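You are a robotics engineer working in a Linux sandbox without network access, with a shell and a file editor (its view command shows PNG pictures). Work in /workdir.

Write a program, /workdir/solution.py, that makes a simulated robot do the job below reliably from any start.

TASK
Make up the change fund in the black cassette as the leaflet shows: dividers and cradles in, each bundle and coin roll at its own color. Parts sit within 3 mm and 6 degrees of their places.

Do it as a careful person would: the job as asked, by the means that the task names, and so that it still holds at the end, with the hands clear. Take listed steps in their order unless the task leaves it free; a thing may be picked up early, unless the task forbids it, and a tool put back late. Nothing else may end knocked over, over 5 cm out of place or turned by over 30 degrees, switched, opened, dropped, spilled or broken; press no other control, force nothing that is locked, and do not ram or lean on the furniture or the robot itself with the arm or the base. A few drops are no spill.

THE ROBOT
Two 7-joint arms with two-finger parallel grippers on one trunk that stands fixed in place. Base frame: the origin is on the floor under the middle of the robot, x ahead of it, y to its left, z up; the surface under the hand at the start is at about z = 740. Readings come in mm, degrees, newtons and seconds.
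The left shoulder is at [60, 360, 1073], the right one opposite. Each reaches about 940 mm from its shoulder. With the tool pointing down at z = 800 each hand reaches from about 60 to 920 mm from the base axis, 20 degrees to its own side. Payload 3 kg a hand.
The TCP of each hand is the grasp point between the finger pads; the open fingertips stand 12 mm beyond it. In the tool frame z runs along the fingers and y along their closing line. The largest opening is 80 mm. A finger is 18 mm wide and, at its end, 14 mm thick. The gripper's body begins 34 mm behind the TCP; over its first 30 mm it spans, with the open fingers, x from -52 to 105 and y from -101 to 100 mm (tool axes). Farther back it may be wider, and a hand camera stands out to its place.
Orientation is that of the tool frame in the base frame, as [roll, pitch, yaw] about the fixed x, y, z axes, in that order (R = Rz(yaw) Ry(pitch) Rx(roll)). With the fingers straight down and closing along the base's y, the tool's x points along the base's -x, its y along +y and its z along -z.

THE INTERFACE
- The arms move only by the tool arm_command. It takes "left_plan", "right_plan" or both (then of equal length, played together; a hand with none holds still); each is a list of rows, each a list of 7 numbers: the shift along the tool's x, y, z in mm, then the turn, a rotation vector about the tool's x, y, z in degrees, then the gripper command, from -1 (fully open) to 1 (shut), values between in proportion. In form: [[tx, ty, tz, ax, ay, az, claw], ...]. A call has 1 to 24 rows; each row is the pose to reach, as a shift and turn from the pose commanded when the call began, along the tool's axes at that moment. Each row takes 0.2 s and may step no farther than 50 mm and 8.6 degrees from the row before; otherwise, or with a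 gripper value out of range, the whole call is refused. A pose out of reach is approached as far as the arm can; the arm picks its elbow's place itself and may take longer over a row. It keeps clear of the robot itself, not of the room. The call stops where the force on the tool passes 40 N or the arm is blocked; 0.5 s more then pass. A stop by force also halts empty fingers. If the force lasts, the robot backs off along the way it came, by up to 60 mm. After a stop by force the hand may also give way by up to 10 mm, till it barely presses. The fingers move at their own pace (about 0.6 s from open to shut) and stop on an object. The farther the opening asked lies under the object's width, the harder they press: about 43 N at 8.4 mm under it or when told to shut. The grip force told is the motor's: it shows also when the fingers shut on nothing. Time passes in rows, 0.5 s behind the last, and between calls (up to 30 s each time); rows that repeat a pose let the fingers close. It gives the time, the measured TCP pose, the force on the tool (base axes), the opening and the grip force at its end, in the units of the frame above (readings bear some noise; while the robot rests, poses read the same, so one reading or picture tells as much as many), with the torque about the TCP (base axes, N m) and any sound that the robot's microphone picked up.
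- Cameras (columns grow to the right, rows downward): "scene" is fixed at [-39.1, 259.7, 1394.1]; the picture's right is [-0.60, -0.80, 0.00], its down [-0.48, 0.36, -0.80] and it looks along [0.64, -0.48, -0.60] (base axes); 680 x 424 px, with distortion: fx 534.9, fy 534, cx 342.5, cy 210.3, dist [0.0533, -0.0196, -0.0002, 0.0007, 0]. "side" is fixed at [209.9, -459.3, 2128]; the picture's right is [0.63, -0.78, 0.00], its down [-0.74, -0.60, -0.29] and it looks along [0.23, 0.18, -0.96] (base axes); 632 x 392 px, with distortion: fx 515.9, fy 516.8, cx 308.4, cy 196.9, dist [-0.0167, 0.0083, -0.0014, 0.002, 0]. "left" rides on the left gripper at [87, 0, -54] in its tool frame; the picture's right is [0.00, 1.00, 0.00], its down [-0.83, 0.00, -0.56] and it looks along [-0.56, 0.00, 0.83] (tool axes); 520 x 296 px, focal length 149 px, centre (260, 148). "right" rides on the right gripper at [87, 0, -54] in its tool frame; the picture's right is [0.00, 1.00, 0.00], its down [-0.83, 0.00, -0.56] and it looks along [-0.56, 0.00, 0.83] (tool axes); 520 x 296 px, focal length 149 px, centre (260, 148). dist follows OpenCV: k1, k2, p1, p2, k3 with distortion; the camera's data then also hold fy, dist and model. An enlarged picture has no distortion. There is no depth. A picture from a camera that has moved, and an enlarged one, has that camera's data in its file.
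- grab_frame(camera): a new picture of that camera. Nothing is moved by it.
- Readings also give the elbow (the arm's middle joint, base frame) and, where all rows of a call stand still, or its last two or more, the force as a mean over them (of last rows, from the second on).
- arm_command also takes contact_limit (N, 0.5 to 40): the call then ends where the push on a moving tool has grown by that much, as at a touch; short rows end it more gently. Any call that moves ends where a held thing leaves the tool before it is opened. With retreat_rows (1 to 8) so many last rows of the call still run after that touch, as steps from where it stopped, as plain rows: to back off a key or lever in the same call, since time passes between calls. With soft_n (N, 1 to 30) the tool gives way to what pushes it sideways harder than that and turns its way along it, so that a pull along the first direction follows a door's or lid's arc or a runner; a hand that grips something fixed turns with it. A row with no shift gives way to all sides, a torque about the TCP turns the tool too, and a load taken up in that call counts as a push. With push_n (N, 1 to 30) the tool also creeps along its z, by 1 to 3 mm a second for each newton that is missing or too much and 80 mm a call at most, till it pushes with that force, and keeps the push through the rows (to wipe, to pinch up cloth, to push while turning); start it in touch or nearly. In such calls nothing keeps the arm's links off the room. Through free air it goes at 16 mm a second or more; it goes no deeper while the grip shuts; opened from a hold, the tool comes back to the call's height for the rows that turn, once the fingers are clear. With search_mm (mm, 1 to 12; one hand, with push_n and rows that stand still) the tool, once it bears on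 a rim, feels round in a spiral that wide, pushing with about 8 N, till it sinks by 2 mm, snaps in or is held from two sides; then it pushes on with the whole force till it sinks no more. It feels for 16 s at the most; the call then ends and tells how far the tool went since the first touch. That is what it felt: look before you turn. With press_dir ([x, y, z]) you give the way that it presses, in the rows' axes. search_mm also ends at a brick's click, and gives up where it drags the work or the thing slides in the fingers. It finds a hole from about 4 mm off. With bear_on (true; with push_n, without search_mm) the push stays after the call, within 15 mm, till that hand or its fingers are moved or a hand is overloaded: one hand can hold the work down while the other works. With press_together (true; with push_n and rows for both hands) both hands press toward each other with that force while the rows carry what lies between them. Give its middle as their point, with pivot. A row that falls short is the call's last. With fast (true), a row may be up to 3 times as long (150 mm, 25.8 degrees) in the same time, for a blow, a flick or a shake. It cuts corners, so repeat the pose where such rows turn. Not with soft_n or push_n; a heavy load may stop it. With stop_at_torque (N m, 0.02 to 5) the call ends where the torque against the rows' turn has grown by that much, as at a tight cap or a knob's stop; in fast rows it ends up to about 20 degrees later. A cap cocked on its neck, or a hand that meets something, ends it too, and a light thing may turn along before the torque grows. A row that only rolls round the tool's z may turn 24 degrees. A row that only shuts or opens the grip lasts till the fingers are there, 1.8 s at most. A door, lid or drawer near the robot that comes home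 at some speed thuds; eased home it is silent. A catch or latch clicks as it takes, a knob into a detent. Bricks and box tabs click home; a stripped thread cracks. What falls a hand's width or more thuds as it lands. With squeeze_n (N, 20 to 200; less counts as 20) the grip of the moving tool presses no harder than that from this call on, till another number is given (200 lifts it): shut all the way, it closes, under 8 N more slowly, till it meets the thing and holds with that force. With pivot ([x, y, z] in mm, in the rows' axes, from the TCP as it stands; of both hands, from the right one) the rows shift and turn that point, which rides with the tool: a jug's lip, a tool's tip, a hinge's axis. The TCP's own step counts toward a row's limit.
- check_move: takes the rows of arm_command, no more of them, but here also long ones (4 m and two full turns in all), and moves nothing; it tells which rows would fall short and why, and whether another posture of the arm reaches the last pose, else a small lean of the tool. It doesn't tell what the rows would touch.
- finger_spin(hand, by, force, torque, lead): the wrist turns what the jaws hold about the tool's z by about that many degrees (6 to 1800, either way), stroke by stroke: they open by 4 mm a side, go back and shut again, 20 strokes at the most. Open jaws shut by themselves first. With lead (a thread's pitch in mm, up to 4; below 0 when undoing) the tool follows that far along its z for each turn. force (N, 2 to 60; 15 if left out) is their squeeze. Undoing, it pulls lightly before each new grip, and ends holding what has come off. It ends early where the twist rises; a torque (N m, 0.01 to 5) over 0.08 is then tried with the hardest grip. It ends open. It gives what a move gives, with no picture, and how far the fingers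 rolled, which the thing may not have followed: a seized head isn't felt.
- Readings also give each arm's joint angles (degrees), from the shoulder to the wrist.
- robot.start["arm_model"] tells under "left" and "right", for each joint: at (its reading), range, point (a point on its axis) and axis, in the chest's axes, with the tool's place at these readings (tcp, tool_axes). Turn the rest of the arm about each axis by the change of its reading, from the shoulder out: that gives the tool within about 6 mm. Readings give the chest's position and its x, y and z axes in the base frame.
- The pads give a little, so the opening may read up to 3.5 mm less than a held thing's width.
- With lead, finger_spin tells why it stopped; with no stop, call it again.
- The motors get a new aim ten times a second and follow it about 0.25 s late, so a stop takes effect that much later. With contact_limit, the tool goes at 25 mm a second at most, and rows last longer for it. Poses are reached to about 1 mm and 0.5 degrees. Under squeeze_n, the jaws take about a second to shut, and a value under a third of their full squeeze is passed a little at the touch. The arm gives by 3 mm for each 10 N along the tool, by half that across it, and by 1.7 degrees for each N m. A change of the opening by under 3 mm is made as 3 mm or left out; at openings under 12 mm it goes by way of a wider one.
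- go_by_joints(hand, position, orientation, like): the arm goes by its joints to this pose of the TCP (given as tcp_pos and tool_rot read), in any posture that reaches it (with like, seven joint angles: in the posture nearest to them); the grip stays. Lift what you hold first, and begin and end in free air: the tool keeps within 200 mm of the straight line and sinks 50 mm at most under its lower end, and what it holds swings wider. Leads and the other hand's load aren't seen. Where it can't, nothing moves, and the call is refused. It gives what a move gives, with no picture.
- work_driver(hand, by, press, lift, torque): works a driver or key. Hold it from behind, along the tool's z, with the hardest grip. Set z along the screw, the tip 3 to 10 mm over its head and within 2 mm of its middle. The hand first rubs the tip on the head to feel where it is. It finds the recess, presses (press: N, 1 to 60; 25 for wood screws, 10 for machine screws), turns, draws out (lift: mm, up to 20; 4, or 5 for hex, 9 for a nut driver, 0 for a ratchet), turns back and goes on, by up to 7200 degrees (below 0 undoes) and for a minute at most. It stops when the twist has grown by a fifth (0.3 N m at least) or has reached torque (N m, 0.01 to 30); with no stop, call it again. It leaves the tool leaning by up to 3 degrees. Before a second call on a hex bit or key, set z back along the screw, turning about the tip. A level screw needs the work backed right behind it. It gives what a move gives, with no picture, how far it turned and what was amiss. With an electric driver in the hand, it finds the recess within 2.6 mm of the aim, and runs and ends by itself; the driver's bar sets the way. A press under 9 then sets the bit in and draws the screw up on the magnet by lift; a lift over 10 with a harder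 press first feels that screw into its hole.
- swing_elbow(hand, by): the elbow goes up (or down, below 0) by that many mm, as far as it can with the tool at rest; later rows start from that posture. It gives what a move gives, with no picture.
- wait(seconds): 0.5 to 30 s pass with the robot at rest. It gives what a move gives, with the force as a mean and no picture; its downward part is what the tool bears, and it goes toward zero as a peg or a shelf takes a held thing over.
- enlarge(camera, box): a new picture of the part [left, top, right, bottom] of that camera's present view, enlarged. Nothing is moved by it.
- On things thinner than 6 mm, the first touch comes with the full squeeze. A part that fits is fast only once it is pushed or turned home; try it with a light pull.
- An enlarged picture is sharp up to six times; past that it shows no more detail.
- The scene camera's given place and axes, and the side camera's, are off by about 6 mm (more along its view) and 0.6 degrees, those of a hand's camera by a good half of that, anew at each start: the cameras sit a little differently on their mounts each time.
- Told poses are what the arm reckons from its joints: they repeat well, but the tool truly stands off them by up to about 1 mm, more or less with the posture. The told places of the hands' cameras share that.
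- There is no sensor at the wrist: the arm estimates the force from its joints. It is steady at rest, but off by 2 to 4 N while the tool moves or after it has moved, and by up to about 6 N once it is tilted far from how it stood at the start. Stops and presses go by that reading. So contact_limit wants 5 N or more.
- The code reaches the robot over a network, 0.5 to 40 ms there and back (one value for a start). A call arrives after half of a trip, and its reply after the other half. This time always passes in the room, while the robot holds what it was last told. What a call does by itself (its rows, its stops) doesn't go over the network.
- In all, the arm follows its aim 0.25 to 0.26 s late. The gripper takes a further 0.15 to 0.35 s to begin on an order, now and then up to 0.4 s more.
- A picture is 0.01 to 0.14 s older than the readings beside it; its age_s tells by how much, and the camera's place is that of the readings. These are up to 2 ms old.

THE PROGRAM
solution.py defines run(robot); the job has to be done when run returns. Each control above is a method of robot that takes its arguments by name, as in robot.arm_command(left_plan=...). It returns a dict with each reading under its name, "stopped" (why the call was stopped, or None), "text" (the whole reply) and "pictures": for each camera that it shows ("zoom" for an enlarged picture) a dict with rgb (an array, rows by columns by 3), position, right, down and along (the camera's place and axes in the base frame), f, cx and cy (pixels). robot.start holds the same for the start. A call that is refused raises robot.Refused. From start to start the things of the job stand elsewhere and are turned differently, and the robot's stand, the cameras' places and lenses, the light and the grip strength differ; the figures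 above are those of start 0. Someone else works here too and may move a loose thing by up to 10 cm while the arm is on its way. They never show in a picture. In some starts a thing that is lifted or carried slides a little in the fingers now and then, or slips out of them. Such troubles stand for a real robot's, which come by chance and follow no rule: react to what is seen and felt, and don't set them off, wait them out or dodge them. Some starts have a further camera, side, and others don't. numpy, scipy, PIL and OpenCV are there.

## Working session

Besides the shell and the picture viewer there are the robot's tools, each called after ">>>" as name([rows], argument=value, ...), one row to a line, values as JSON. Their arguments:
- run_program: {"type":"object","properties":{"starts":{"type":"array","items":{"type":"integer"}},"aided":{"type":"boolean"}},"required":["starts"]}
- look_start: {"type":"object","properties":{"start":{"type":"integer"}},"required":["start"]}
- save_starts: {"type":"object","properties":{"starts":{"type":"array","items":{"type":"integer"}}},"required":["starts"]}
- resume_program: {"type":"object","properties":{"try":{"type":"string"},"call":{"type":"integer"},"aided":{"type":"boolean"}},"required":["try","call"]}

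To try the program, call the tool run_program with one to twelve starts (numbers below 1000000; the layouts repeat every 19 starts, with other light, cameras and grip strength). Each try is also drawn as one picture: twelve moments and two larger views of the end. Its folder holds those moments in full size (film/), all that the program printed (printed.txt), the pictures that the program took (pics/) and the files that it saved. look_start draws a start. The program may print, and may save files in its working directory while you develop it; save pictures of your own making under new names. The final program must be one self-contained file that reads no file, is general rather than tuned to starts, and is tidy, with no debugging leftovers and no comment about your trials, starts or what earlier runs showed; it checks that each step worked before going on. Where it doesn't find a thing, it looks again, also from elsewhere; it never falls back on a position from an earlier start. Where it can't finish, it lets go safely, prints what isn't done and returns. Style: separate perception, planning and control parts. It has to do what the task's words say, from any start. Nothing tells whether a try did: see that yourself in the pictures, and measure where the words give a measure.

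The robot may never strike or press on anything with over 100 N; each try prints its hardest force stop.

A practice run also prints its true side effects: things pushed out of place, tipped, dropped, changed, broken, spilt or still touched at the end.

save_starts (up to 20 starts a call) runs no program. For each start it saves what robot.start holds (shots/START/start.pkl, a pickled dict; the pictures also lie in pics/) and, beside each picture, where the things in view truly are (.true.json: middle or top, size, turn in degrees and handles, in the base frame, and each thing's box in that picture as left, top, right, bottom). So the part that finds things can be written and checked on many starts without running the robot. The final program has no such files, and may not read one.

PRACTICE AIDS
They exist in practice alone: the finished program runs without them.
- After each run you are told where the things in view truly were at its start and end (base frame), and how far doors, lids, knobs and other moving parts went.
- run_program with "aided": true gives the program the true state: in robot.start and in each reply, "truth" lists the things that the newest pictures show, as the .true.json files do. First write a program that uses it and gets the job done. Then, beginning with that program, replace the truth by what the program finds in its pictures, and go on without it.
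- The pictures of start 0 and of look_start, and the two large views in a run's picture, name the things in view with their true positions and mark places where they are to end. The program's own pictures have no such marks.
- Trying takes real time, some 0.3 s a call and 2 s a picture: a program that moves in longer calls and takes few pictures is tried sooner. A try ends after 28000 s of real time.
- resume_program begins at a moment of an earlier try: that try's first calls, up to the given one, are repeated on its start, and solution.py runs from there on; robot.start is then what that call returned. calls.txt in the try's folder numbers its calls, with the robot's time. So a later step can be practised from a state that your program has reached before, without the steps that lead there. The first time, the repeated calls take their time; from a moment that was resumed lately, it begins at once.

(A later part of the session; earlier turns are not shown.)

```bash
cd /workdir; sed -n 1,400p src/3_perception.py
```

```text
# ======================================================================================
# Perception
# ======================================================================================

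EDGE_BINS = 8
BLUR_GAMMA = 1.6
NARROW, WIDE = (1.8, 1.2, 0.8, 0.6), (4, 2.5, 1.5, 1.0, 0.6)  # how far a fit looks for edges, round by round
FOUND, CLEAR, SURE = 0.55, 0.7, 0.8  # qualities of a fit
SEARCH_RADIUS = 170.0


@dataclass
class Camera:
    """What has been learnt about a hand camera: how it truly sits, and how it renders the table."""
    table_color: np.ndarray = None
    mount_error: np.ndarray = field(default_factory=pose)


class View:
    """A picture of a hand camera, with the state of that hand."""

    def __init__(self, picture, camera, tool, opening):
        self.rgb = np.asarray(picture["rgb"], np.float32)
        self.camera, self.tool, self.opening = camera, tool, opening
        self.told = pose_from_axes(picture["position"],
                                   np.column_stack([picture["right"], picture["down"], picture["along"]]))
        self.focal = picture["f"]
        self.centre = np.array([picture["cx"], picture["cy"]]) - 0.5
        self.extent = np.array(self.rgb.shape[1::-1])
        self.index = log.pictures  #dbg

    @property
    def frame(self):
        return self.told @ self.camera.mount_error

    @property
    def eye(self):
        return self.frame[:3, 3]

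    def pixels(self, in_camera):
        return self.centre + self.focal * in_camera[..., :2] / np.maximum(in_camera[..., 2:], 1.0)

    def placed(self, points):
        return transform(inverse(self.frame), points)

    def rays(self, pixels):
        return np.column_stack([(pixels - self.centre) / self.focal, np.ones(len(pixels))]) @ self.frame[:3, :3].T

    def on_plane(self, pixels, z):
        rays = self.rays(pixels)
        return self.eye + rays * ((z - self.eye[2]) / np.minimum(rays[:, 2:], -1e-3))

    def lookup(self, in_camera):
        """Row and column of each point, and whether the picture shows it unless another thing hides it."""
        whole, depth = np.rint(self.pixels(in_camera)).astype(np.int32), in_camera[..., 2]
        columns = np.clip(whole[..., 0], 0, self.extent[0] - 1)
        rows = np.clip(whole[..., 1], 0, self.extent[1] - 1)
        return rows, columns, (depth > 15) & (depth < self.open_depths[rows, columns])

    @cached_property
    def open_depths(self):
        """For each pixel, how far the view is free of the hand itself."""
        depths = np.zeros(self.rgb.shape[:2], np.float32)
        depths[3:-3, 3:-3] = np.inf
        for corners in [*finger_boxes(self.opening), HAND_BODY[0]]:
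            placed = self.placed(transform(self.tool, box_corners(corners + [[-1.5, -1.5, -1.5], [1.5, 1.5, 2.0]])))
            outline = cv2.convexHull(np.clip(self.pixels(placed), -2e4, 2e4).astype(np.int32))
            covered = cv2.fillConvexPoly(np.zeros(depths.shape, np.uint8), outline, 1) > 0
            depths[covered] = np.minimum(depths[covered], placed[:, 2].min())
        return depths

    @cached_property
    def open_area(self):
        return np.isinf(self.open_depths)

    @cached_property
    def labels(self):
        """Masks of the materials, judged against the color of the table."""
        relative = (cv2.GaussianBlur(self.rgb, (0, 0), 0.8) + 1) / self.camera.table_color
        hue, saturation, value = cv2.split(cv2.cvtColor(relative.astype(np.float32), cv2.COLOR_RGB2HSV))
        smooth = np.log(cv2.GaussianBlur(relative, (0, 0), 1.0))
        warm, cool = smooth[..., 0] - smooth[..., 1], smooth[..., 2] - smooth[..., 1]
        vivid = (saturation > 0.42) & (value > 0.25)
        nearest = np.abs(wrapped(hue[..., None] - np.array(list(HUES.values()), np.float32)))
        tinted = (saturation > 0.3) & (value > 0.2)
        labels = {color: tinted & (nearest.argmin(2) == i) & (nearest[..., i] < 22) for i, color in enumerate(COLORS)}
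        labels["vivid"] = vivid
        labels["dark"] = ~vivid & (value < 0.62)
        labels["grey"] = ~vivid & (cool > 0.06) & (cool < 0.25) & (warm < 0) & (warm > -0.15) & (value > 0.42)
        labels["paper"] = ~vivid & (warm < -0.02) & (cool < 0.06) & (value > 0.4)
        labels["white"] = ~vivid & (value > 1.1)
        labels["table"] = (np.abs(warm) < 0.03) & (np.abs(cool) < 0.05) & (value > 0.6) & (value < 1.3)
        return labels

    @cached_property
    def table_area(self):
        """The part of the picture that the table top and the things on it take up."""
        bare = (self.labels["table"] & self.open_area).astype(np.uint8)
        bare = cv2.morphologyEx(bare, cv2.MORPH_OPEN, np.ones((7, 7), np.uint8))
        count, patches, stats, _ = cv2.connectedComponentsWithStats(bare)
        area = np.zeros_like(bare)
        if count < 2:
            return area == 0
        sizes = stats[1:, cv2.CC_STAT_AREA]
        large = np.isin(patches, 1 + np.flatnonzero(sizes >= 0.2 * sizes.max())).astype(np.uint8)
        cv2.fillConvexPoly(area, cv2.convexHull(cv2.findNonZero(large)), 1)
        return cv2.erode(area, np.ones((5, 5), np.uint8)).astype(bool)

    @cached_property
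    def light(self):
        """The picture on a scale of brightness on which blur does not shift an edge."""
        return (self.rgb + 1) ** BLUR_GAMMA

    @cached_property
    def edge_threshold(self):
        """The least step, in grey levels per pixel, that stands out from the grain."""
        smooth = cv2.GaussianBlur(self.rgb, (0, 0), 1.0)
        return max(0.9, 2.6 * float(np.median(np.linalg.norm(smooth[:, 2:] - smooth[:, :-2], axis=2))) / 2)

    @cached_property
    def edge_distances(self):
        """For each direction of an edge, the distance in pixels to the nearest such edge."""
        smooth = cv2.GaussianBlur(self.rgb, (0, 0), 0.9)
        dx, dy = (cv2.Sobel(smooth, cv2.CV_32F, *order) for order in ((1, 0), (0, 1)))
        strongest = (dx * dx + dy * dy).argmax(2)[..., None]
        dx, dy = (np.take_along_axis(slope, strongest, 2)[..., 0] for slope in (dx, dy))
        level = 80 * self.edge_threshold
        edges = cv2.Canny((10 * dx).astype(np.int16), (10 * dy).astype(np.int16), level, 1.8 * level, L2gradient=True)
        angle = np.arctan2(dx, -dy) / np.pi * EDGE_BINS
        maps = []
        for k in range(EDGE_BINS):
            alike = np.abs((angle - k + EDGE_BINS / 2) % EDGE_BINS - EDGE_BINS / 2) < 1.0
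            maps.append(cv2.distanceTransform((~((edges > 0) & alike)).astype(np.uint8), cv2.DIST_L2, 3))
        return np.array(maps)


def measure_table_color(view):
    """The commonest color where the picture shows the plane of the table before the robot."""
    points = grid(np.arange(380, 780, 8), np.arange(-560, 380, 8), [TABLE_Z])
    rows, columns, seen = view.lookup(view.placed(points))
    colors = view.rgb[rows[seen], columns[seen]] + 1
    typical = np.median(colors, 0)
    return np.median(colors[np.abs(np.log(colors / typical)).max(1) < 0.25], 0)


def hidden_by(things, points, eye):
    hidden = np.zeros(len(points), bool)
    for thing in things:
        back = inverse(thing.frame)
        hidden |= blocked(transform(back, points), transform(back, eye), thing.shape.boxes, -0.3)
    return hidden


def free_depths(view, things, shunned):
    """For each pixel, how far the view is free of these things; zero where it shows one with the shunned look."""
    columns, rows = np.meshgrid(*(np.arange(0, length, 3) + 1 for length in view.extent))
    rays = view.rays(np.column_stack([columns.ravel(), rows.ravel()]))
    depths, alike = np.full(len(rays), np.inf), np.zeros(len(rays), bool)
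    for thing in things:
        back = inverse(thing.frame)
        eye, local = transform(back, view.eye), rays @ back[:3, :3].T
        met = np.flatnonzero(entry_shares(eye, local, thing.shape.bounds, 0) < depths)
        own = entry_shares(eye, local[met], thing.shape.boxes, -0.3)
        alike[met[own < depths[met]]] = thing.shape.look == shunned
        depths[met] = np.minimum(depths[met], own)
    return np.where(alike, 0, depths).reshape(rows.shape).repeat(3, 0).repeat(3, 1)


# ---- Matching a model's edges with a picture's ---------------------------------------

@dataclass
class Matches:
    """Edge points of a shape that the view shows, and the picture's edges that were found near some of them."""
    view: View
    visible: np.ndarray   # indices into the shape's edges
    found: np.ndarray
    points: np.ndarray
    normals: np.ndarray   # in the picture
    outward: np.ndarray   # on the outline 1 or -1, as the normal points; elsewhere 0
    targets: np.ndarray


def steps_across(view, pixels, normals, reach):
    """Which of the pixels have a step in color within reach along their normal, and how far along."""
    offsets = np.arange(-np.ceil(reach.max()) - 3, np.ceil(reach.max()) + 3.5, 0.5)
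    strips = pixels[:, None, None] + offsets[:, None, None] * normals[:, None, None]
    strips = strips + np.arange(-2, 3)[:, None] * (normals[:, ::-1] * [1, -1])[:, None, None]
    colors = cv2.remap(view.light, strips.astype(np.float32).reshape(len(pixels), -1, 2), None, cv2.INTER_CUBIC,
                       borderMode=cv2.BORDER_REPLICATE).reshape(len(pixels), len(offsets), 5, 3).mean(2)
    taps = np.arange(-4, 5, dtype=np.float32)
    taps = taps * np.exp(-taps ** 2 / 4)
    slope = np.linalg.norm(cv2.filter2D(colors, -1, 2 * taps[None] / (taps @ np.arange(-4, 5))), axis=2)
    left, middle, right, offsets = slope[:, :-2], slope[:, 1:-1], slope[:, 2:], offsets[1:-1]
    step = middle / BLUR_GAMMA / np.maximum(colors[:, 1:-1].mean(2), 1) ** (1 - 1 / BLUR_GAMMA)
    peaks = (middle >= left) & (middle > right) & (step > view.edge_threshold) & (np.abs(offsets) <= reach)
    appeal = peaks * np.sqrt(step) * np.exp(-(offsets / reach) ** 2)
    found = np.flatnonzero(appeal.max(1) > 0)
    best = appeal.argmax(1)[found]
    left, middle, right = left[found, best], middle[found, best], right[found, best]
    return found, offsets[best] + 0.25 * (left - right) / (left - 2 * middle + right)


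def match_edges(view, shape, frame, reach, things):
    """Looks across each visible edge, as far as reach (mm), for the step in color that it makes."""
    edges, local = shape.edges, inverse(view.frame) @ frame
    eye = inverse(local)[:3, 3]
    placed = transform(local, edges.points)
    pixels = view.pixels(placed)
    resolved = shape.is_bold | (view.focal > 0.7 * placed[:, 2])
    visible = np.flatnonzero(edges.facing(eye) & view.lookup(placed)[2] & resolved)
    if shape.kind != "roll":
        visible = visible[~blocked(edges.points[visible], eye, shape.boxes, -0.6)]
    visible = visible[~hidden_by(things, transform(frame, edges.points[visible]), view.eye)]
    pixels, placed = pixels[visible], placed[visible]

    def in_picture(directions):
        return unit(view.pixels(placed + 0.1 * directions @ local[:3, :3].T) - pixels)

    normals = in_picture(edges.directions[visible])[:, ::-1] * [-1, 1]
    outward = np.sign((in_picture(edges.normals[visible].sum(1)) * normals).sum(1)) * edges.outlining(eye)[visible]
    found, across = np.zeros(0, int), np.zeros(0)
    if len(visible):
        found, across = steps_across(view, pixels, normals, np.clip(reach * view.focal / placed[:, 2:], 1.3, 20))
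    return Matches(view, visible, visible[found], edges.points[visible[found]], normals[found], outward[found],
                   pixels[found] + across[:, None] * normals[found])


def edge_residuals(matches, frame):
    """The misses in pixels, their slopes by the thing's and by the camera's pose, and the pixels to a mm."""
    view = matches.view
    arms = matches.points @ frame[:3, :3].T
    placed = transform(inverse(view.frame), arms + frame[:3, 3])
    misses = ((view.pixels(placed) - matches.targets) * matches.normals).sum(1)
    scale = view.focal / placed[:, 2]
    sideways = (matches.normals * placed[:, :2]).sum(1) / placed[:, 2]
    by_point = scale[:, None] * np.column_stack([matches.normals, -sideways])
    by_base = by_point @ view.frame[:3, :3].T
    by_thing = np.hstack([by_base, np.radians(np.cross(arms, by_base))])
    by_camera = -np.hstack([by_point, np.radians(np.cross(placed, by_point))])
    return misses, by_thing, by_camera, scale


def robust_weights(misses, scale, reach):
    return 1 / (1 + (misses / np.maximum(0.35 * reach * scale, 0.35)) ** 2)


def separation(shape, frames, other):
    """How far the shape's ends and sides lie apart in two poses, whichever way round it is turned."""
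    frames = np.asarray(frames)
    axes = [0] if shape.kind == "roll" else [0, 1, 2]
    spans, others = (f[..., :3, axes] * shape.size[axes] / 2 for f in (frames, other))
    turned = np.minimum(np.linalg.norm(spans - others, axis=-2), np.linalg.norm(spans + others, axis=-2))
    return np.linalg.norm(frames[..., :3, 3] - other[:3, 3], axis=-1) + turned.max(-1)


@dataclass
class Prior:
    """How far a pose may stray from its guess: spreads in mm and degrees along the given axes."""
    spread: tuple
    axes: np.ndarray = field(default_factory=lambda: np.eye(3))


ON_SUPPORT = Prior((15, 15, 1.5, 0.7, 0.7, 10))
IN_SLOT = Prior((1, 1, 0.5, 0.3, 0.3, 0.3))
RESTING = Prior((15, 15, 2, 2, 2, 10))
ANYHOW = Prior((15, 15, 15, 15, 15, 15))


@dataclass
class Fit:
    frame: np.ndarray
    support: float    # the share of its edges that the pictures bear out
    evidence: float   # their number, against that of the others
    color: float

    @property
    def quality(self):
        return self.support * min(1.0, self.color + 0.2)


def better(*fits):
    return max((fit for fit in fits if fit), key=lambda fit: fit.quality, default=None)


def favored(expected, rival):
    """The expected fit, unless its rival is clearly better."""
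    return rival if rival and rival.quality > max(expected.quality + 0.1, FOUND + 0.1) else expected


def is_found(fit):
    return fit is not None and fit.quality >= FOUND


class Matcher:
    """Rates and refines poses of one shape by some views, with other things standing about."""

    def __init__(self, views, shape, things=(), apart=False):
        """With apart, the shape is not looked for in front of things that look like it."""
        self.views, self.shape, self.things = views, shape, things
        self.depths = [free_depths(view, things, shape.look if apart else None) for view in views]

    # ---- Many poses at once ----

    def sights(self, frames, points):
        """For each view: the poses and the points in its axes, its eye in the shape's, the pixels, and which show."""
        for view, depths in zip(self.views, self.depths):
            local = (inverse(view.frame) @ frames).astype(np.float32)
            placed = points.astype(np.float32) @ local[:, :3, :3].transpose(0, 2, 1) + local[:, None, :3, 3]
            eyes = -np.einsum("kji,kj->ki", local[:, :3, :3], local[:, :3, 3])
            rows, columns, seen = view.lookup(placed)
            yield view, local, placed, eyes, (rows, columns), seen & (placed[..., 2] < depths[rows, columns] + 4)

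    def color_agreement(self, frames):
        """For each pose, the share of the shape's surface that shows its own material; its own color has to show."""
        shape, agreed, shown, facing_most = self.shape, 0, 0, 1e-6
        for view, _, _, eyes, (rows, columns), seen in self.sights(frames, shape.spots):
            facing = np.maximum((unit(eyes[:, None] - shape.spots) * shape.spot_normals).sum(2) - 0.15, 0)
            agrees = [view.labels[label][rows[:, i], columns[:, i]] for i, label in enumerate(shape.spot_labels)]
            agreed += np.stack(agrees, 1) * facing * seen
            shown += facing * seen
            facing_most += facing.sum(1)
        own = np.array(shape.spot_labels) == shape.look
        telling = (agreed[:, own].sum(1) + 0.1) / (shown[:, own].sum(1) + 0.1)
        return np.minimum(agreed.sum(1) / np.maximum(shown.sum(1), 0.35 * facing_most), 2 * telling)

    def edge_agreement(self, frames, reach):
        """For each pose, how near the shape's bold edges come to edges of the pictures; reach is in mm."""
        edges, near, shown, facing_most = self.shape.bold, 0, 0, 1e-6
        for view, local, placed, eyes, (rows, columns), seen in self.sights(frames, edges.points):
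            along = edges.directions.astype(np.float32) @ local[:, :3, :3].transpose(0, 2, 1)
            slope = along[..., :2] * placed[..., 2:] - placed[..., :2] * along[..., 2:]
            bins = np.rint(np.arctan2(slope[..., 1], slope[..., 0]) / np.pi * EDGE_BINS).astype(np.int32) % EDGE_BINS
            facing = edges.facing(eyes)
            radius = np.maximum(reach * view.focal / np.maximum(placed[..., 2], 1.0), 2.0)
            near += (np.maximum(1 - view.edge_distances[bins, rows, columns] / radius, 0) * facing * seen).sum(1)
            shown += (facing * seen).sum(1)
            facing_most += facing.sum(1)
        return near / np.maximum(shown, 0.45 * facing_most)

    def most_promising(self, frames, reach, count):
        """The poses that suit the pictures best, no two of them alike."""
        def in_batches(rate, *arguments):
            return np.concatenate([rate(frames[i:i + 3000], *arguments) for i in range(0, len(frames), 3000)])

        colors = in_batches(self.color_agreement) if len(frames) else np.zeros(1)
        keep = np.flatnonzero(colors >= max(0.6 * colors.max(), 0.2))
        keep = keep[np.argsort(-colors[keep], kind="stable")[:60000]]
        if not len(keep):
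            return []
        frames, chosen = frames[keep], []
        scores = in_batches(self.edge_agreement, reach) * (0.5 + colors[keep])
        while len(chosen) < count and scores.max() > 0:
            chosen.append(frames[scores.argmax()])
            scores[separation(self.shape, frames, chosen[-1]) < 1.2 * reach] = 0
        return chosen

    # ---- One pose ----

    def rate(self, found, frame, halo):
        """How well the pictures bear the pose out; the shape's short edges count as much as its long ones."""
        lengthwise = np.abs(self.shape.edges.directions[:, 0]) > 0.9
        hits, tried = np.zeros(2), np.zeros(2)
        for matches in found:
            misses, _, _, scale = edge_residuals(matches, frame)
            close = np.abs(misses + halo * matches.outward) < np.maximum(0.4 * scale, 0.7)
            hits += np.bincount(lengthwise[matches.found[close]], minlength=2)
            tried += np.bincount(lengthwise[matches.visible], minlength=2)
        support = np.average(hits / np.maximum(tried, (12, 25)), weights=(1, lengthwise.any()))
        return Fit(frame, support, hits.sum() - 0.8 * (tried - hits).sum(), self.color_agreement(frame[None])[0])

    def fit(self, guess, prior, reaches):
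        """Moves the guess till the shape's edges lie on those of the pictures."""
        axes = np.eye(7)
        axes[:6, :6] = np.kron(np.eye(2), prior.axes)
        stiffness = axes @ np.diag(1 / np.square((*prior.spread, 0.35))) @ axes.T
        frame, halo = guess, 0.0  # the halo is how many pixels wider than it is the outline shows
        for reach in reaches:
            found = [match_edges(view, self.shape, frame, reach, self.things) for view in self.views]
            for _ in range(2):
                normal, pull = stiffness.copy(), stiffness @ np.append(departure(frame, guess), halo)
                for matches in found:
                    misses, slopes, _, scale = edge_residuals(matches, frame)
                    misses, slopes = misses + halo * matches.outward, np.column_stack([slopes, matches.outward])
                    weights = robust_weights(misses, scale, reach) / max(1.0, reach) ** 2
                    normal += slopes.T @ (slopes * weights[:, None])
                    pull += slopes.T @ (misses * weights)
                step = -np.linalg.solve(normal, pull)
                frame, halo = nudged(frame, step), np.clip(halo + step[6], -0.4, 0.4)
        return self.rate(found, frame, halo)

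    def fits(self, guesses, prior):
        return [self.fit(guess, prior, reaches) for guess in guesses for reaches in (NARROW, WIDE)]

    def refit(self, guess, prior):
        """The best fit near the guess; a long part also gets tries farther along itself."""
        fit = better(*self.fits([guess], prior))
        if fit.quality < 0.92:
            rival = better(*(self.fit(fit.frame @ pose(X * x), prior, NARROW) for x in (-9, -6, -3, 3, 6, 9)))
            fit = rival if rival.quality > fit.quality + 0.03 else fit
```

```bash
cd /workdir; sed -n 401,760p src/3_perception.py
```

```text
        return fit

    def best_fit(self, frames, prior, reach, count):
        """The best of the fits that begin at the most promising of these poses and run into nothing; or None."""
        fit = better(*filter(self.has_room, self.fits(self.most_promising(frames, reach, count), prior)))
        return fit and better(fit, *filter(self.has_room, [self.refit(fit.frame, prior)]))

    def has_room(self, fit):
        solids = [thing for thing in self.things if thing.shape.kind != "rack"]
        core = transform(fit.frame, self.shape.core)
        return core[:, 2].min() > TABLE_Z - 12 and (distance_inside(core, solids) > 0).mean() < 0.08

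    # ---- A pose of any kind ----

    def hull(self, middle, radius):
        """The places around the middle that all views allow for the shape's material, and some show it at."""
        reach = np.arange(-radius, radius, 5.0)
        cells = grid(middle[0] + reach, middle[1] + reach, np.arange(TABLE_Z + 5, TABLE_Z + 115, 5))
        shown, denied = 0, 0
        for view, _, _, _, pixels, seen in self.sights(np.eye(4)[None], cells):
            material = cv2.dilate(view.labels[self.shape.look].astype(np.uint8), np.ones((3, 3)))[pixels] > 0
            shown, denied = shown + (seen & material)[0], denied + (seen & ~material)[0]
        return cells[(shown >= min(2, len(self.views))) & (denied == 0)]

    def explore(self, middle, radius):
        """The best fit of the shape lying anyhow around the middle, bred from random poses; or None."""
        cells, chance = self.hull(middle, radius), np.random.default_rng(0)
        if not len(cells):
            return None
        frames = tumbled(cells[chance.integers(len(cells), size=60000)], chance)
        for reach in (14, 11, 8, 6, 4.5):
            leaders = self.most_promising(over_table(self.shape, frames), reach, 30)
            if not leaders:
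                return None
            frames = np.concatenate([leaders, jolted(self.shape, np.repeat(leaders, 400, 0), 0.6 * reach, chance)])
        fit = self.best_fit(over_table(self.shape, frames), ANYHOW, 3.5, 8)
        return fit and self.right_way_up(fit)

    def right_way_up(self, fit):
        """Top and bottom have nearly the same outline; of the two, this gives the one that explains more edges."""
        rivals = [fit.frame @ pose(Z * z, X * 180) for z in (-2, 0, 2) if self.shape.kind in ("divider", "cradle")]
        fits = [fit, *filter(self.has_room, self.fits(rivals, ANYHOW))]
        log("  way up", [round(fit.evidence) for fit in fits])  #dbg
        return max(fits, key=lambda fit: fit.evidence)


def tumbled(places, chance):
    """Random poses at these places, most of them flat on one side as things come to rest."""
    count = len(places)
    roll = 90 * chance.integers(4, size=count) + chance.uniform(-45, 45, count) * (chance.random(count) < 0.5)
    pitch = chance.normal(0, 1, count) * chance.choice((0, 8, 35), count, p=(0.5, 0.35, 0.15))
    frames = np.tile(np.eye(4), (count, 1, 1))
    angles = np.column_stack([roll, pitch, chance.uniform(0, 360, count)])
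    frames[:, :3, :3] = Rotation.from_euler("xyz", angles, degrees=True).as_matrix()
    frames[:, :3, 3] = places + chance.normal(0, 2, (count, 3))
    return frames


def jolted(shape, frames, size, chance):
    """The poses, each changed at random by about this many mm in some of the ways that it can move."""
    count = len(frames)
    spreads = np.append(np.ones(3), np.degrees(2 / shape.size[[2, 0, 0]])) * (1.5, 1, 1, 1, 1, 1) * size
    steps = chance.normal(0, spreads, (count, 6)) * (chance.random((count, 6)) < 0.5)
    steps[:, 3] += 90 * chance.choice(4, count, p=(0.85, 0.05, 0.05, 0.05))
    changes = np.tile(np.eye(4), (count, 1, 1))
    changes[:, :3, :3], changes[:, :3, 3] = Rotation.from_rotvec(steps[:, 3:], degrees=True).as_matrix(), steps[:, :3]
    return frames @ changes


def over_table(shape, frames):
    """Those of the poses in which the shape does not sink into the table."""
    spans = np.abs(frames[:, 2, :3]) * shape.size / 2
    drop = spans[:, 0] + (np.hypot(spans[:, 1], spans[:, 2]) if shape.kind == "roll" else spans[:, 1] + spans[:, 2])
    return frames[frames[:, 2, 3] - drop > TABLE_Z - 4]


def righted(shape, frame):
    """The same pose, told with the top upward as far as the shape is the same all round."""
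    if shape.kind == "roll":
        up = frame[2, :3]
        return frame @ pose(turn=X * np.degrees(np.arctan2(-up[1], up[2])))
    return frame @ pose(turn=X * 180) if shape.kind == "bundle" and frame[2, 2] < -0.2 else frame


def level(frame):
    """The pose set flat on the table."""
    return at_height(pose(frame[:3, 3], Z * heading(frame[:3, 0])), TABLE_Z)


def calibrate(views, shape, seen_at):
    """Finds how the camera sits on its hand from where each view shows one thing; gives the thing's pose."""
    camera, frame = views[0].camera, level(seen_at[0])
    guess, found = frame, [match_edges(view, shape, own, 1.0, ()) for view, own in zip(views, seen_at)]
    spread = np.concatenate([(30, 30, 1, 0.2, 0.2, 10), (5, 5, 6, 0.45, 0.45, 0.45), np.full(3 * len(views), 0.2)])
    slips = np.zeros((len(views), 3))  # where the arm stands off its readings, view by view
    for reach in (20, 4, 1.5, 1.0, 0.7, 0.5):
        if reach < 2:
            found = [match_edges(view, shape, shifted(frame, slip), reach, ()) for view, slip in zip(views, slips)]
        for _ in range(3):
            state = np.concatenate([departure(frame, guess), offset(np.eye(4), camera.mount_error), slips.ravel()])
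            normal, pull = np.diag(1 / spread ** 2), state / spread ** 2
            for i, matches in enumerate(found):
                misses, by_thing, by_camera, scale = edge_residuals(matches, shifted(frame, slips[i]))
                slopes = np.hstack([by_thing, by_camera, np.kron(np.eye(len(views))[i], by_thing[:, :3])])
                weights = 3 * robust_weights(misses, scale, reach)
                normal += slopes.T @ (slopes * weights[:, None])
                pull += slopes.T @ (misses * weights)
            step = -np.linalg.solve(normal, pull)
            frame = nudged(frame, step[:6])
            camera.mount_error = camera.mount_error @ pose(step[6:9], step[9:12])
            slips += step[12:].reshape(-1, 3)
    return frame


# ---- Finding things ------------------------------------------------------------------

def spread_over(view, label, z, spacing, inside):
    """Places on a grid in the plane at z where the picture shows this material."""
    mask = view.labels[label] & view.open_area
    rows, columns = np.nonzero(mask & view.table_area if label == "grey" else mask)
    points = view.on_plane(np.column_stack([columns, rows]), z)[:, :2]
    return np.unique(np.rint(points[inside(points)] / spacing), axis=0) * spacing


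def on_table(points):
    return (points[:, 0] > 230) & (points[:, 0] < 1050) & (np.abs(points[:, 1]) < 950)


def within(middle, radius):
    return lambda points: np.linalg.norm(points - middle[:2], axis=1) < radius


def laid_out(places, z, headings, rest=np.eye(4)):
    """Every pose with its origin at one of the places, turned to one of the headings."""
    turns = np.array([pose(turn=Z * angle) @ rest for angle in headings])
    frames = np.repeat(turns[None], len(places), 0)
    frames[:, :, :2, 3] = np.asarray(places).reshape(-1, 1, 2)
    frames[:, :, 2, 3] = z
    return frames.reshape(-1, 4, 4)


def read_colors(views, frame, places):
    """The color that the pictures show at each of these places of the cassette, or None."""
    colors = []
    for place in places:
        points = transform(frame, place + grid((-4, 0, 4), (-5, 0, 5), (0,)))
        votes = np.zeros(len(COLORS))
        for view in views:
            rows, columns, seen = view.lookup(view.placed(points))
            votes += [(view.labels[color][rows, columns] & seen).sum() for color in COLORS]
        colors.append(COLORS[votes.argmax()] if votes.max() >= len(points) / 2 else None)
    return colors


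def squared(grip):
    """The hand's pose in a part as shut fingers make it: the pads flat on two faces, the part midway between them."""
    axis = np.abs(grip[:3, 1]).argmax()
    normal = np.eye(3)[axis] * np.sign(grip[axis, 1])
    result = aligning(grip[:3, 1], normal) @ grip
    result[:3, 3] = grip[:3, 3] * (1 - np.abs(normal))
    return result


class Scene:
    """What is known of the things on the table, kept up to date from the pictures."""

    def __init__(self):
        self.cassette, self.leaflet = Thing(cassette_shape()), Thing(leaflet_shape())
        self.rack = Thing(rack_shape(RACK_SLOTS))
        self.parts = []
        self.misses = []  # poses of a hand in which it did not get hold of a part

    def things(self, without=None):
        everything = (self.cassette, self.leaflet, self.rack, *self.parts)
        return [thing for thing in everything if thing.frame is not None and thing is not without]

    def loose_parts(self):
        return [part for part in self.parts if part.frame is not None and not part.seated]

    def matcher(self, views, thing, apart=False):
        return Matcher(views, thing.shape, self.things(without=thing), apart)

    def place_of(self, part, turn=0):
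        return self.cassette.frame @ part.place @ pose(turn=Z * turn)

    def misplacement(self, part, frame):
        """How far the part lies from its place in this pose, in mm and in degrees."""
        place = self.place_of(part)
        axes = [0] if part.shape.kind == "roll" else [0, 1, 2]
        cosines = (frame[:3, axes] * place[:3, axes]).sum(0)
        cosines[:2] = np.abs(cosines[:2])
        return np.linalg.norm((frame - place)[:3, 3]), np.degrees(np.arccos(np.clip(cosines.min(), -1, 1)))

    def is_in_place(self, part, frame):
        distance, angle = self.misplacement(part, frame)
        return distance < 2.7 and angle < 5

    # ---- The fixed things ----

    def cassette_near(self, views, guess, prior):
        """The best fit of the cassette near the guess; a camera that is told wrongly shows it shifted or scaled."""
        matcher, guess = self.matcher(views, self.cassette), level(guess)
        steps = grid(*2 * [np.arange(-21, 22, 3)], np.arange(-12, 13, 4), [0], [0], np.arange(-3, 4, 1.5))
        frames = np.array([nudged(guess, step) for step in steps])
        return max(matcher.fits([guess, *matcher.most_promising(frames, 4, 4)], prior), key=lambda fit: fit.evidence)

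    def locate_cassette(self, view, guess=None):
        """The cassette's pose as this view shows it, near the guess or else anywhere; or None."""
        prior = Prior((15, 15, 6, 0.7, 0.7, 10))
        fit = None if guess is None else self.cassette_near([view], guess, prior)
        if fit is None or fit.support < CLEAR:
            places = spread_over(view, "dark", TABLE_Z + CASSETTE_TRAY, 8, on_table)
            frames = laid_out(places, TABLE_Z, np.arange(0, 360, 5))
            guesses = Matcher([view], self.cassette.shape).most_promising(frames, 10, 4)
            fit = max((self.cassette_near([view], guess, prior) for guess in guesses), key=lambda fit: fit.evidence, default=None)
        log("  locate cassette", show(fit))  #dbg
        return fit.frame if fit is not None and fit.support >= CLEAR and fit.color > 0.5 else None

    def track_cassette(self, views):
        """Finds the cassette anew, at its last pose or else near it; tells whether it is there."""
        record("cassette", views, self)  #dbg
        prior = Prior((10, 10, 1.5, 0.2, 0.2, 5))
        fits = self.matcher(views, self.cassette).fits([level(self.cassette.frame)], prior)
        fit = max(fits, key=lambda fit: fit.evidence)
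        if fit.support < SURE:
            fit = self.cassette_near(views, self.cassette.frame, prior)
        log("  cassette", show(fit, self.cassette.frame))  #dbg
        if fit.support >= FOUND:
            self.move_cassette(fit.frame)
        return fit.support >= FOUND

    def move_cassette(self, frame):
        for part in self.parts:
            if part.seated:
                part.frame = frame @ inverse(self.cassette.frame) @ part.frame
        self.cassette.frame = frame

    def find_leaflet(self, views):
        places = self.cassette.position[:2] + grid(np.arange(120, 340, 8), np.arange(-300, 300, 10))
        frames = laid_out(places, TABLE_Z, np.arange(-30, 31, 3), pose(turn=Y * LEAFLET_TILT))
        fit = Matcher(views, self.leaflet.shape).best_fit(frames, Prior((20, 20, 2, 1, 2, 10)), 12, 4)
        log("leaflet", show(fit))  #dbg
        if fit is not None and fit.support >= FOUND:  # its white is no sure sign, as shadows fall on it
            self.leaflet.frame = fit.frame

    def read_plan(self, views):
        """Lists the parts in the leaflet's order, each with the place that the cassette's colors give it."""
        frame = self.cassette.frame
        pockets = read_colors(views, frame, [np.array([x, y, POCKET_FLOOR]) for x, y in POCKETS])
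        bays = read_colors(views, frame, [np.array([-91.5, y, CASSETTE_WALL]) for y in BAY_YS])
        if set(pockets) != set(ROLL_SIZES) or None in bays or len(set(bays)) < len(bays):
            return
        seats = [(divider_shape(), (0, y), BILL_FLOOR) for y in SLOT_YS]
        seats += [(cradle_shape(color), xy, POCKET_FLOOR) for color, xy in zip(pockets, POCKETS)]
        seats += [(roll_shape(color), xy, POCKET_FLOOR + CRADLE_FLOOR) for color, xy in zip(pockets, POCKETS)]
        seats += [(bundle_shape(color), (0, y), BILL_FLOOR) for color, y in zip(bays, BAY_YS)]
        self.parts = [Thing(shape, place=pose((*xy, floor + shape.size[2] / 2))) for shape, xy, floor in seats]

    def infer_rack(self):
        """Puts the rack under the row of dividers and bundles, as long as the parts not yet seen may make it."""
        row = [part for part in self.loose_parts() if part.shape.kind in ("divider", "bundle")]
        if row:
            yaw = np.median([wrapped(2 * heading(part.frame[:3, 0])) / 2 for part in row])
            frame = at_height(pose(np.median([part.position for part in row], 0), Z * yaw), TABLE_Z)
            across = transform(inverse(frame), [part.position for part in row])[:, 1]
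            spanned = min(round(np.ptp(across) / RACK_PITCH) + 1, RACK_SLOTS)
            self.rack = Thing(rack_shape(2 * RACK_SLOTS - spanned), frame @ pose(Y * (across.min() + across.max()) / 2))

    def free_slots(self, part):
        """The poses that a divider or a bundle would have in the rack's slots that no other part fills."""
        if self.rack.frame is None or part.shape.kind not in ("divider", "bundle"):
            return []
        last = (self.rack.shape.size[1] - RACK_PITCH) / 2 - 1
        slots = [self.rack.frame @ pose((0, y, HOLDER_FLOOR + part.shape.size[2] / 2))
                 for y in np.arange(-last, last + 1, RACK_PITCH)]
        others = [other for other in self.loose_parts() if other is not part]
        return [slot for slot in slots if all(np.linalg.norm(other.position - slot[:3, 3]) > 25 for other in others)]

    # ---- The parts ----

    def search(self, part, view):
        """The best fit of a part that stands the right way up anywhere on the table; or None."""
        record("search", [view], self, part)  #dbg
        shape, matcher = part.shape, self.matcher([view], part, apart=True)
        fit = better(*(matcher.fit(slot, IN_SLOT, NARROW) for slot in self.free_slots(part)))
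        if not is_found(fit):
            top = TABLE_Z + (0 if shape.kind == "cradle" else HOLDER_FLOOR) + shape.size[2]
            places = spread_over(view, shape.look, top - (8 if shape.kind == "cradle" else 1), 3, on_table)
            free = ~hidden_by(matcher.things, np.column_stack([places, np.full(len(places), top - 4)]), view.eye)
            frames = laid_out(places[free], top - shape.size[2] / 2, np.arange(-90, 90, 400 / shape.size[0]))
            fit = matcher.best_fit(frames, ON_SUPPORT, 5, 6)
        log("survey", part, show(fit), true(part, fit))  #dbg
        return fit

    def track(self, part, views, prior=RESTING):
        """Finds the part anew at its last pose; tells whether it is there."""
        record("track", views, self, part)  #dbg
        matcher = self.matcher(views, part)
        fit = matcher.refit(part.frame, prior)
        if fit.quality < SURE:
            steps = grid(*2 * [np.arange(-15, 16, 2.5)], *3 * [[0]], np.arange(-8, 9, 2))
            fit = favored(fit, matcher.best_fit(np.array([nudged(part.frame, step) for step in steps]), prior, 3, 4))
        log("  track", part, show(fit, part.frame), true(part, fit))  #dbg
        if is_found(fit) and matcher.has_room(fit):
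            part.frame = righted(part.shape, fit.frame)
            return True
        return False

    def confirm(self, part, views):
        """Whether the views show the part in its place."""
        return self.track(part, views) and self.is_in_place(part, part.frame)

    def review(self, views, middle, wanted):
        """Looks for the wanted part around the middle, and for any other there that is no longer as it was."""
        record("review", views, self, wanted, middle)  #dbg
        near = [part for part in self.loose_parts()
                if np.linalg.norm((part.position - middle)[:2]) < 60 + part.shape.size[0] / 2]
        doubtful = {part: part.frame for part in near if not self.track(part, views, ANYHOW)}
        for part in doubtful:
            part.frame = None
        for part in dict.fromkeys([wanted, *doubtful]):
            if part.frame is None:
                matcher = self.matcher(views, part)
                fit = self.matcher(views, part, apart=True).explore(middle, SEARCH_RADIUS)
                if fit is None or fit.quality < SURE:
                    fit = better(fit, matcher.explore(middle, SEARCH_RADIUS))
                log("  explored", part, show(fit), true(part, fit))  #dbg
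                if part in doubtful:
                    fit = better(fit, matcher.refit(doubtful[part], ANYHOW))
                if is_found(fit):
                    part.frame = righted(part.shape, fit.frame)
                elif part is not wanted:
                    part.frame = doubtful[part]

    def examine(self, part, views):
        """Checks a new find by close views, which also tell its top from its bottom."""
        record("examine", views, self, part)  #dbg
        if self.track(part, views, ANYHOW):
            matcher = self.matcher(views, part)
            part.frame = matcher.right_way_up(matcher.fit(part.frame, ANYHOW, NARROW)).frame
            log("  examined", part, euler(part.frame), true(part, part.frame))  #dbg
        else:
            part.frame = None

    def track_in_hand(self, part, view, grip):
        """The hand's pose in the held part, which may have slid between the pads since it was grip; or None."""
        record("hand", [view], self, part, grip)  #dbg
        matcher, prior = Matcher([view], part.shape), Prior((6, 0.7, 4, 0.2, 6, 0.4), view.tool[:3, :3])
        back = inverse(squared(grip))
        fit = matcher.refit(view.tool @ back, prior)
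        if fit.quality < SURE:
            slides = grid(np.arange(-24, 25, 3), np.arange(-8, 19, 2), np.arange(-30, 31, 2.5))
            frames = np.array([view.tool @ pose((x, 0, z), Y * pitch) @ back for x, z, pitch in slides])
            fit = favored(fit, matcher.best_fit(frames, prior, 3, 6))
        log("  in hand", round(fit.quality, 2), offset(np.eye(4), inverse(view.tool) @ fit.frame @ squared(grip)).round(1), true(part, fit))  #dbg
        if not is_found(fit):
            return None
        part.frame = fit.frame
        return inverse(fit.frame) @ view.tool
```

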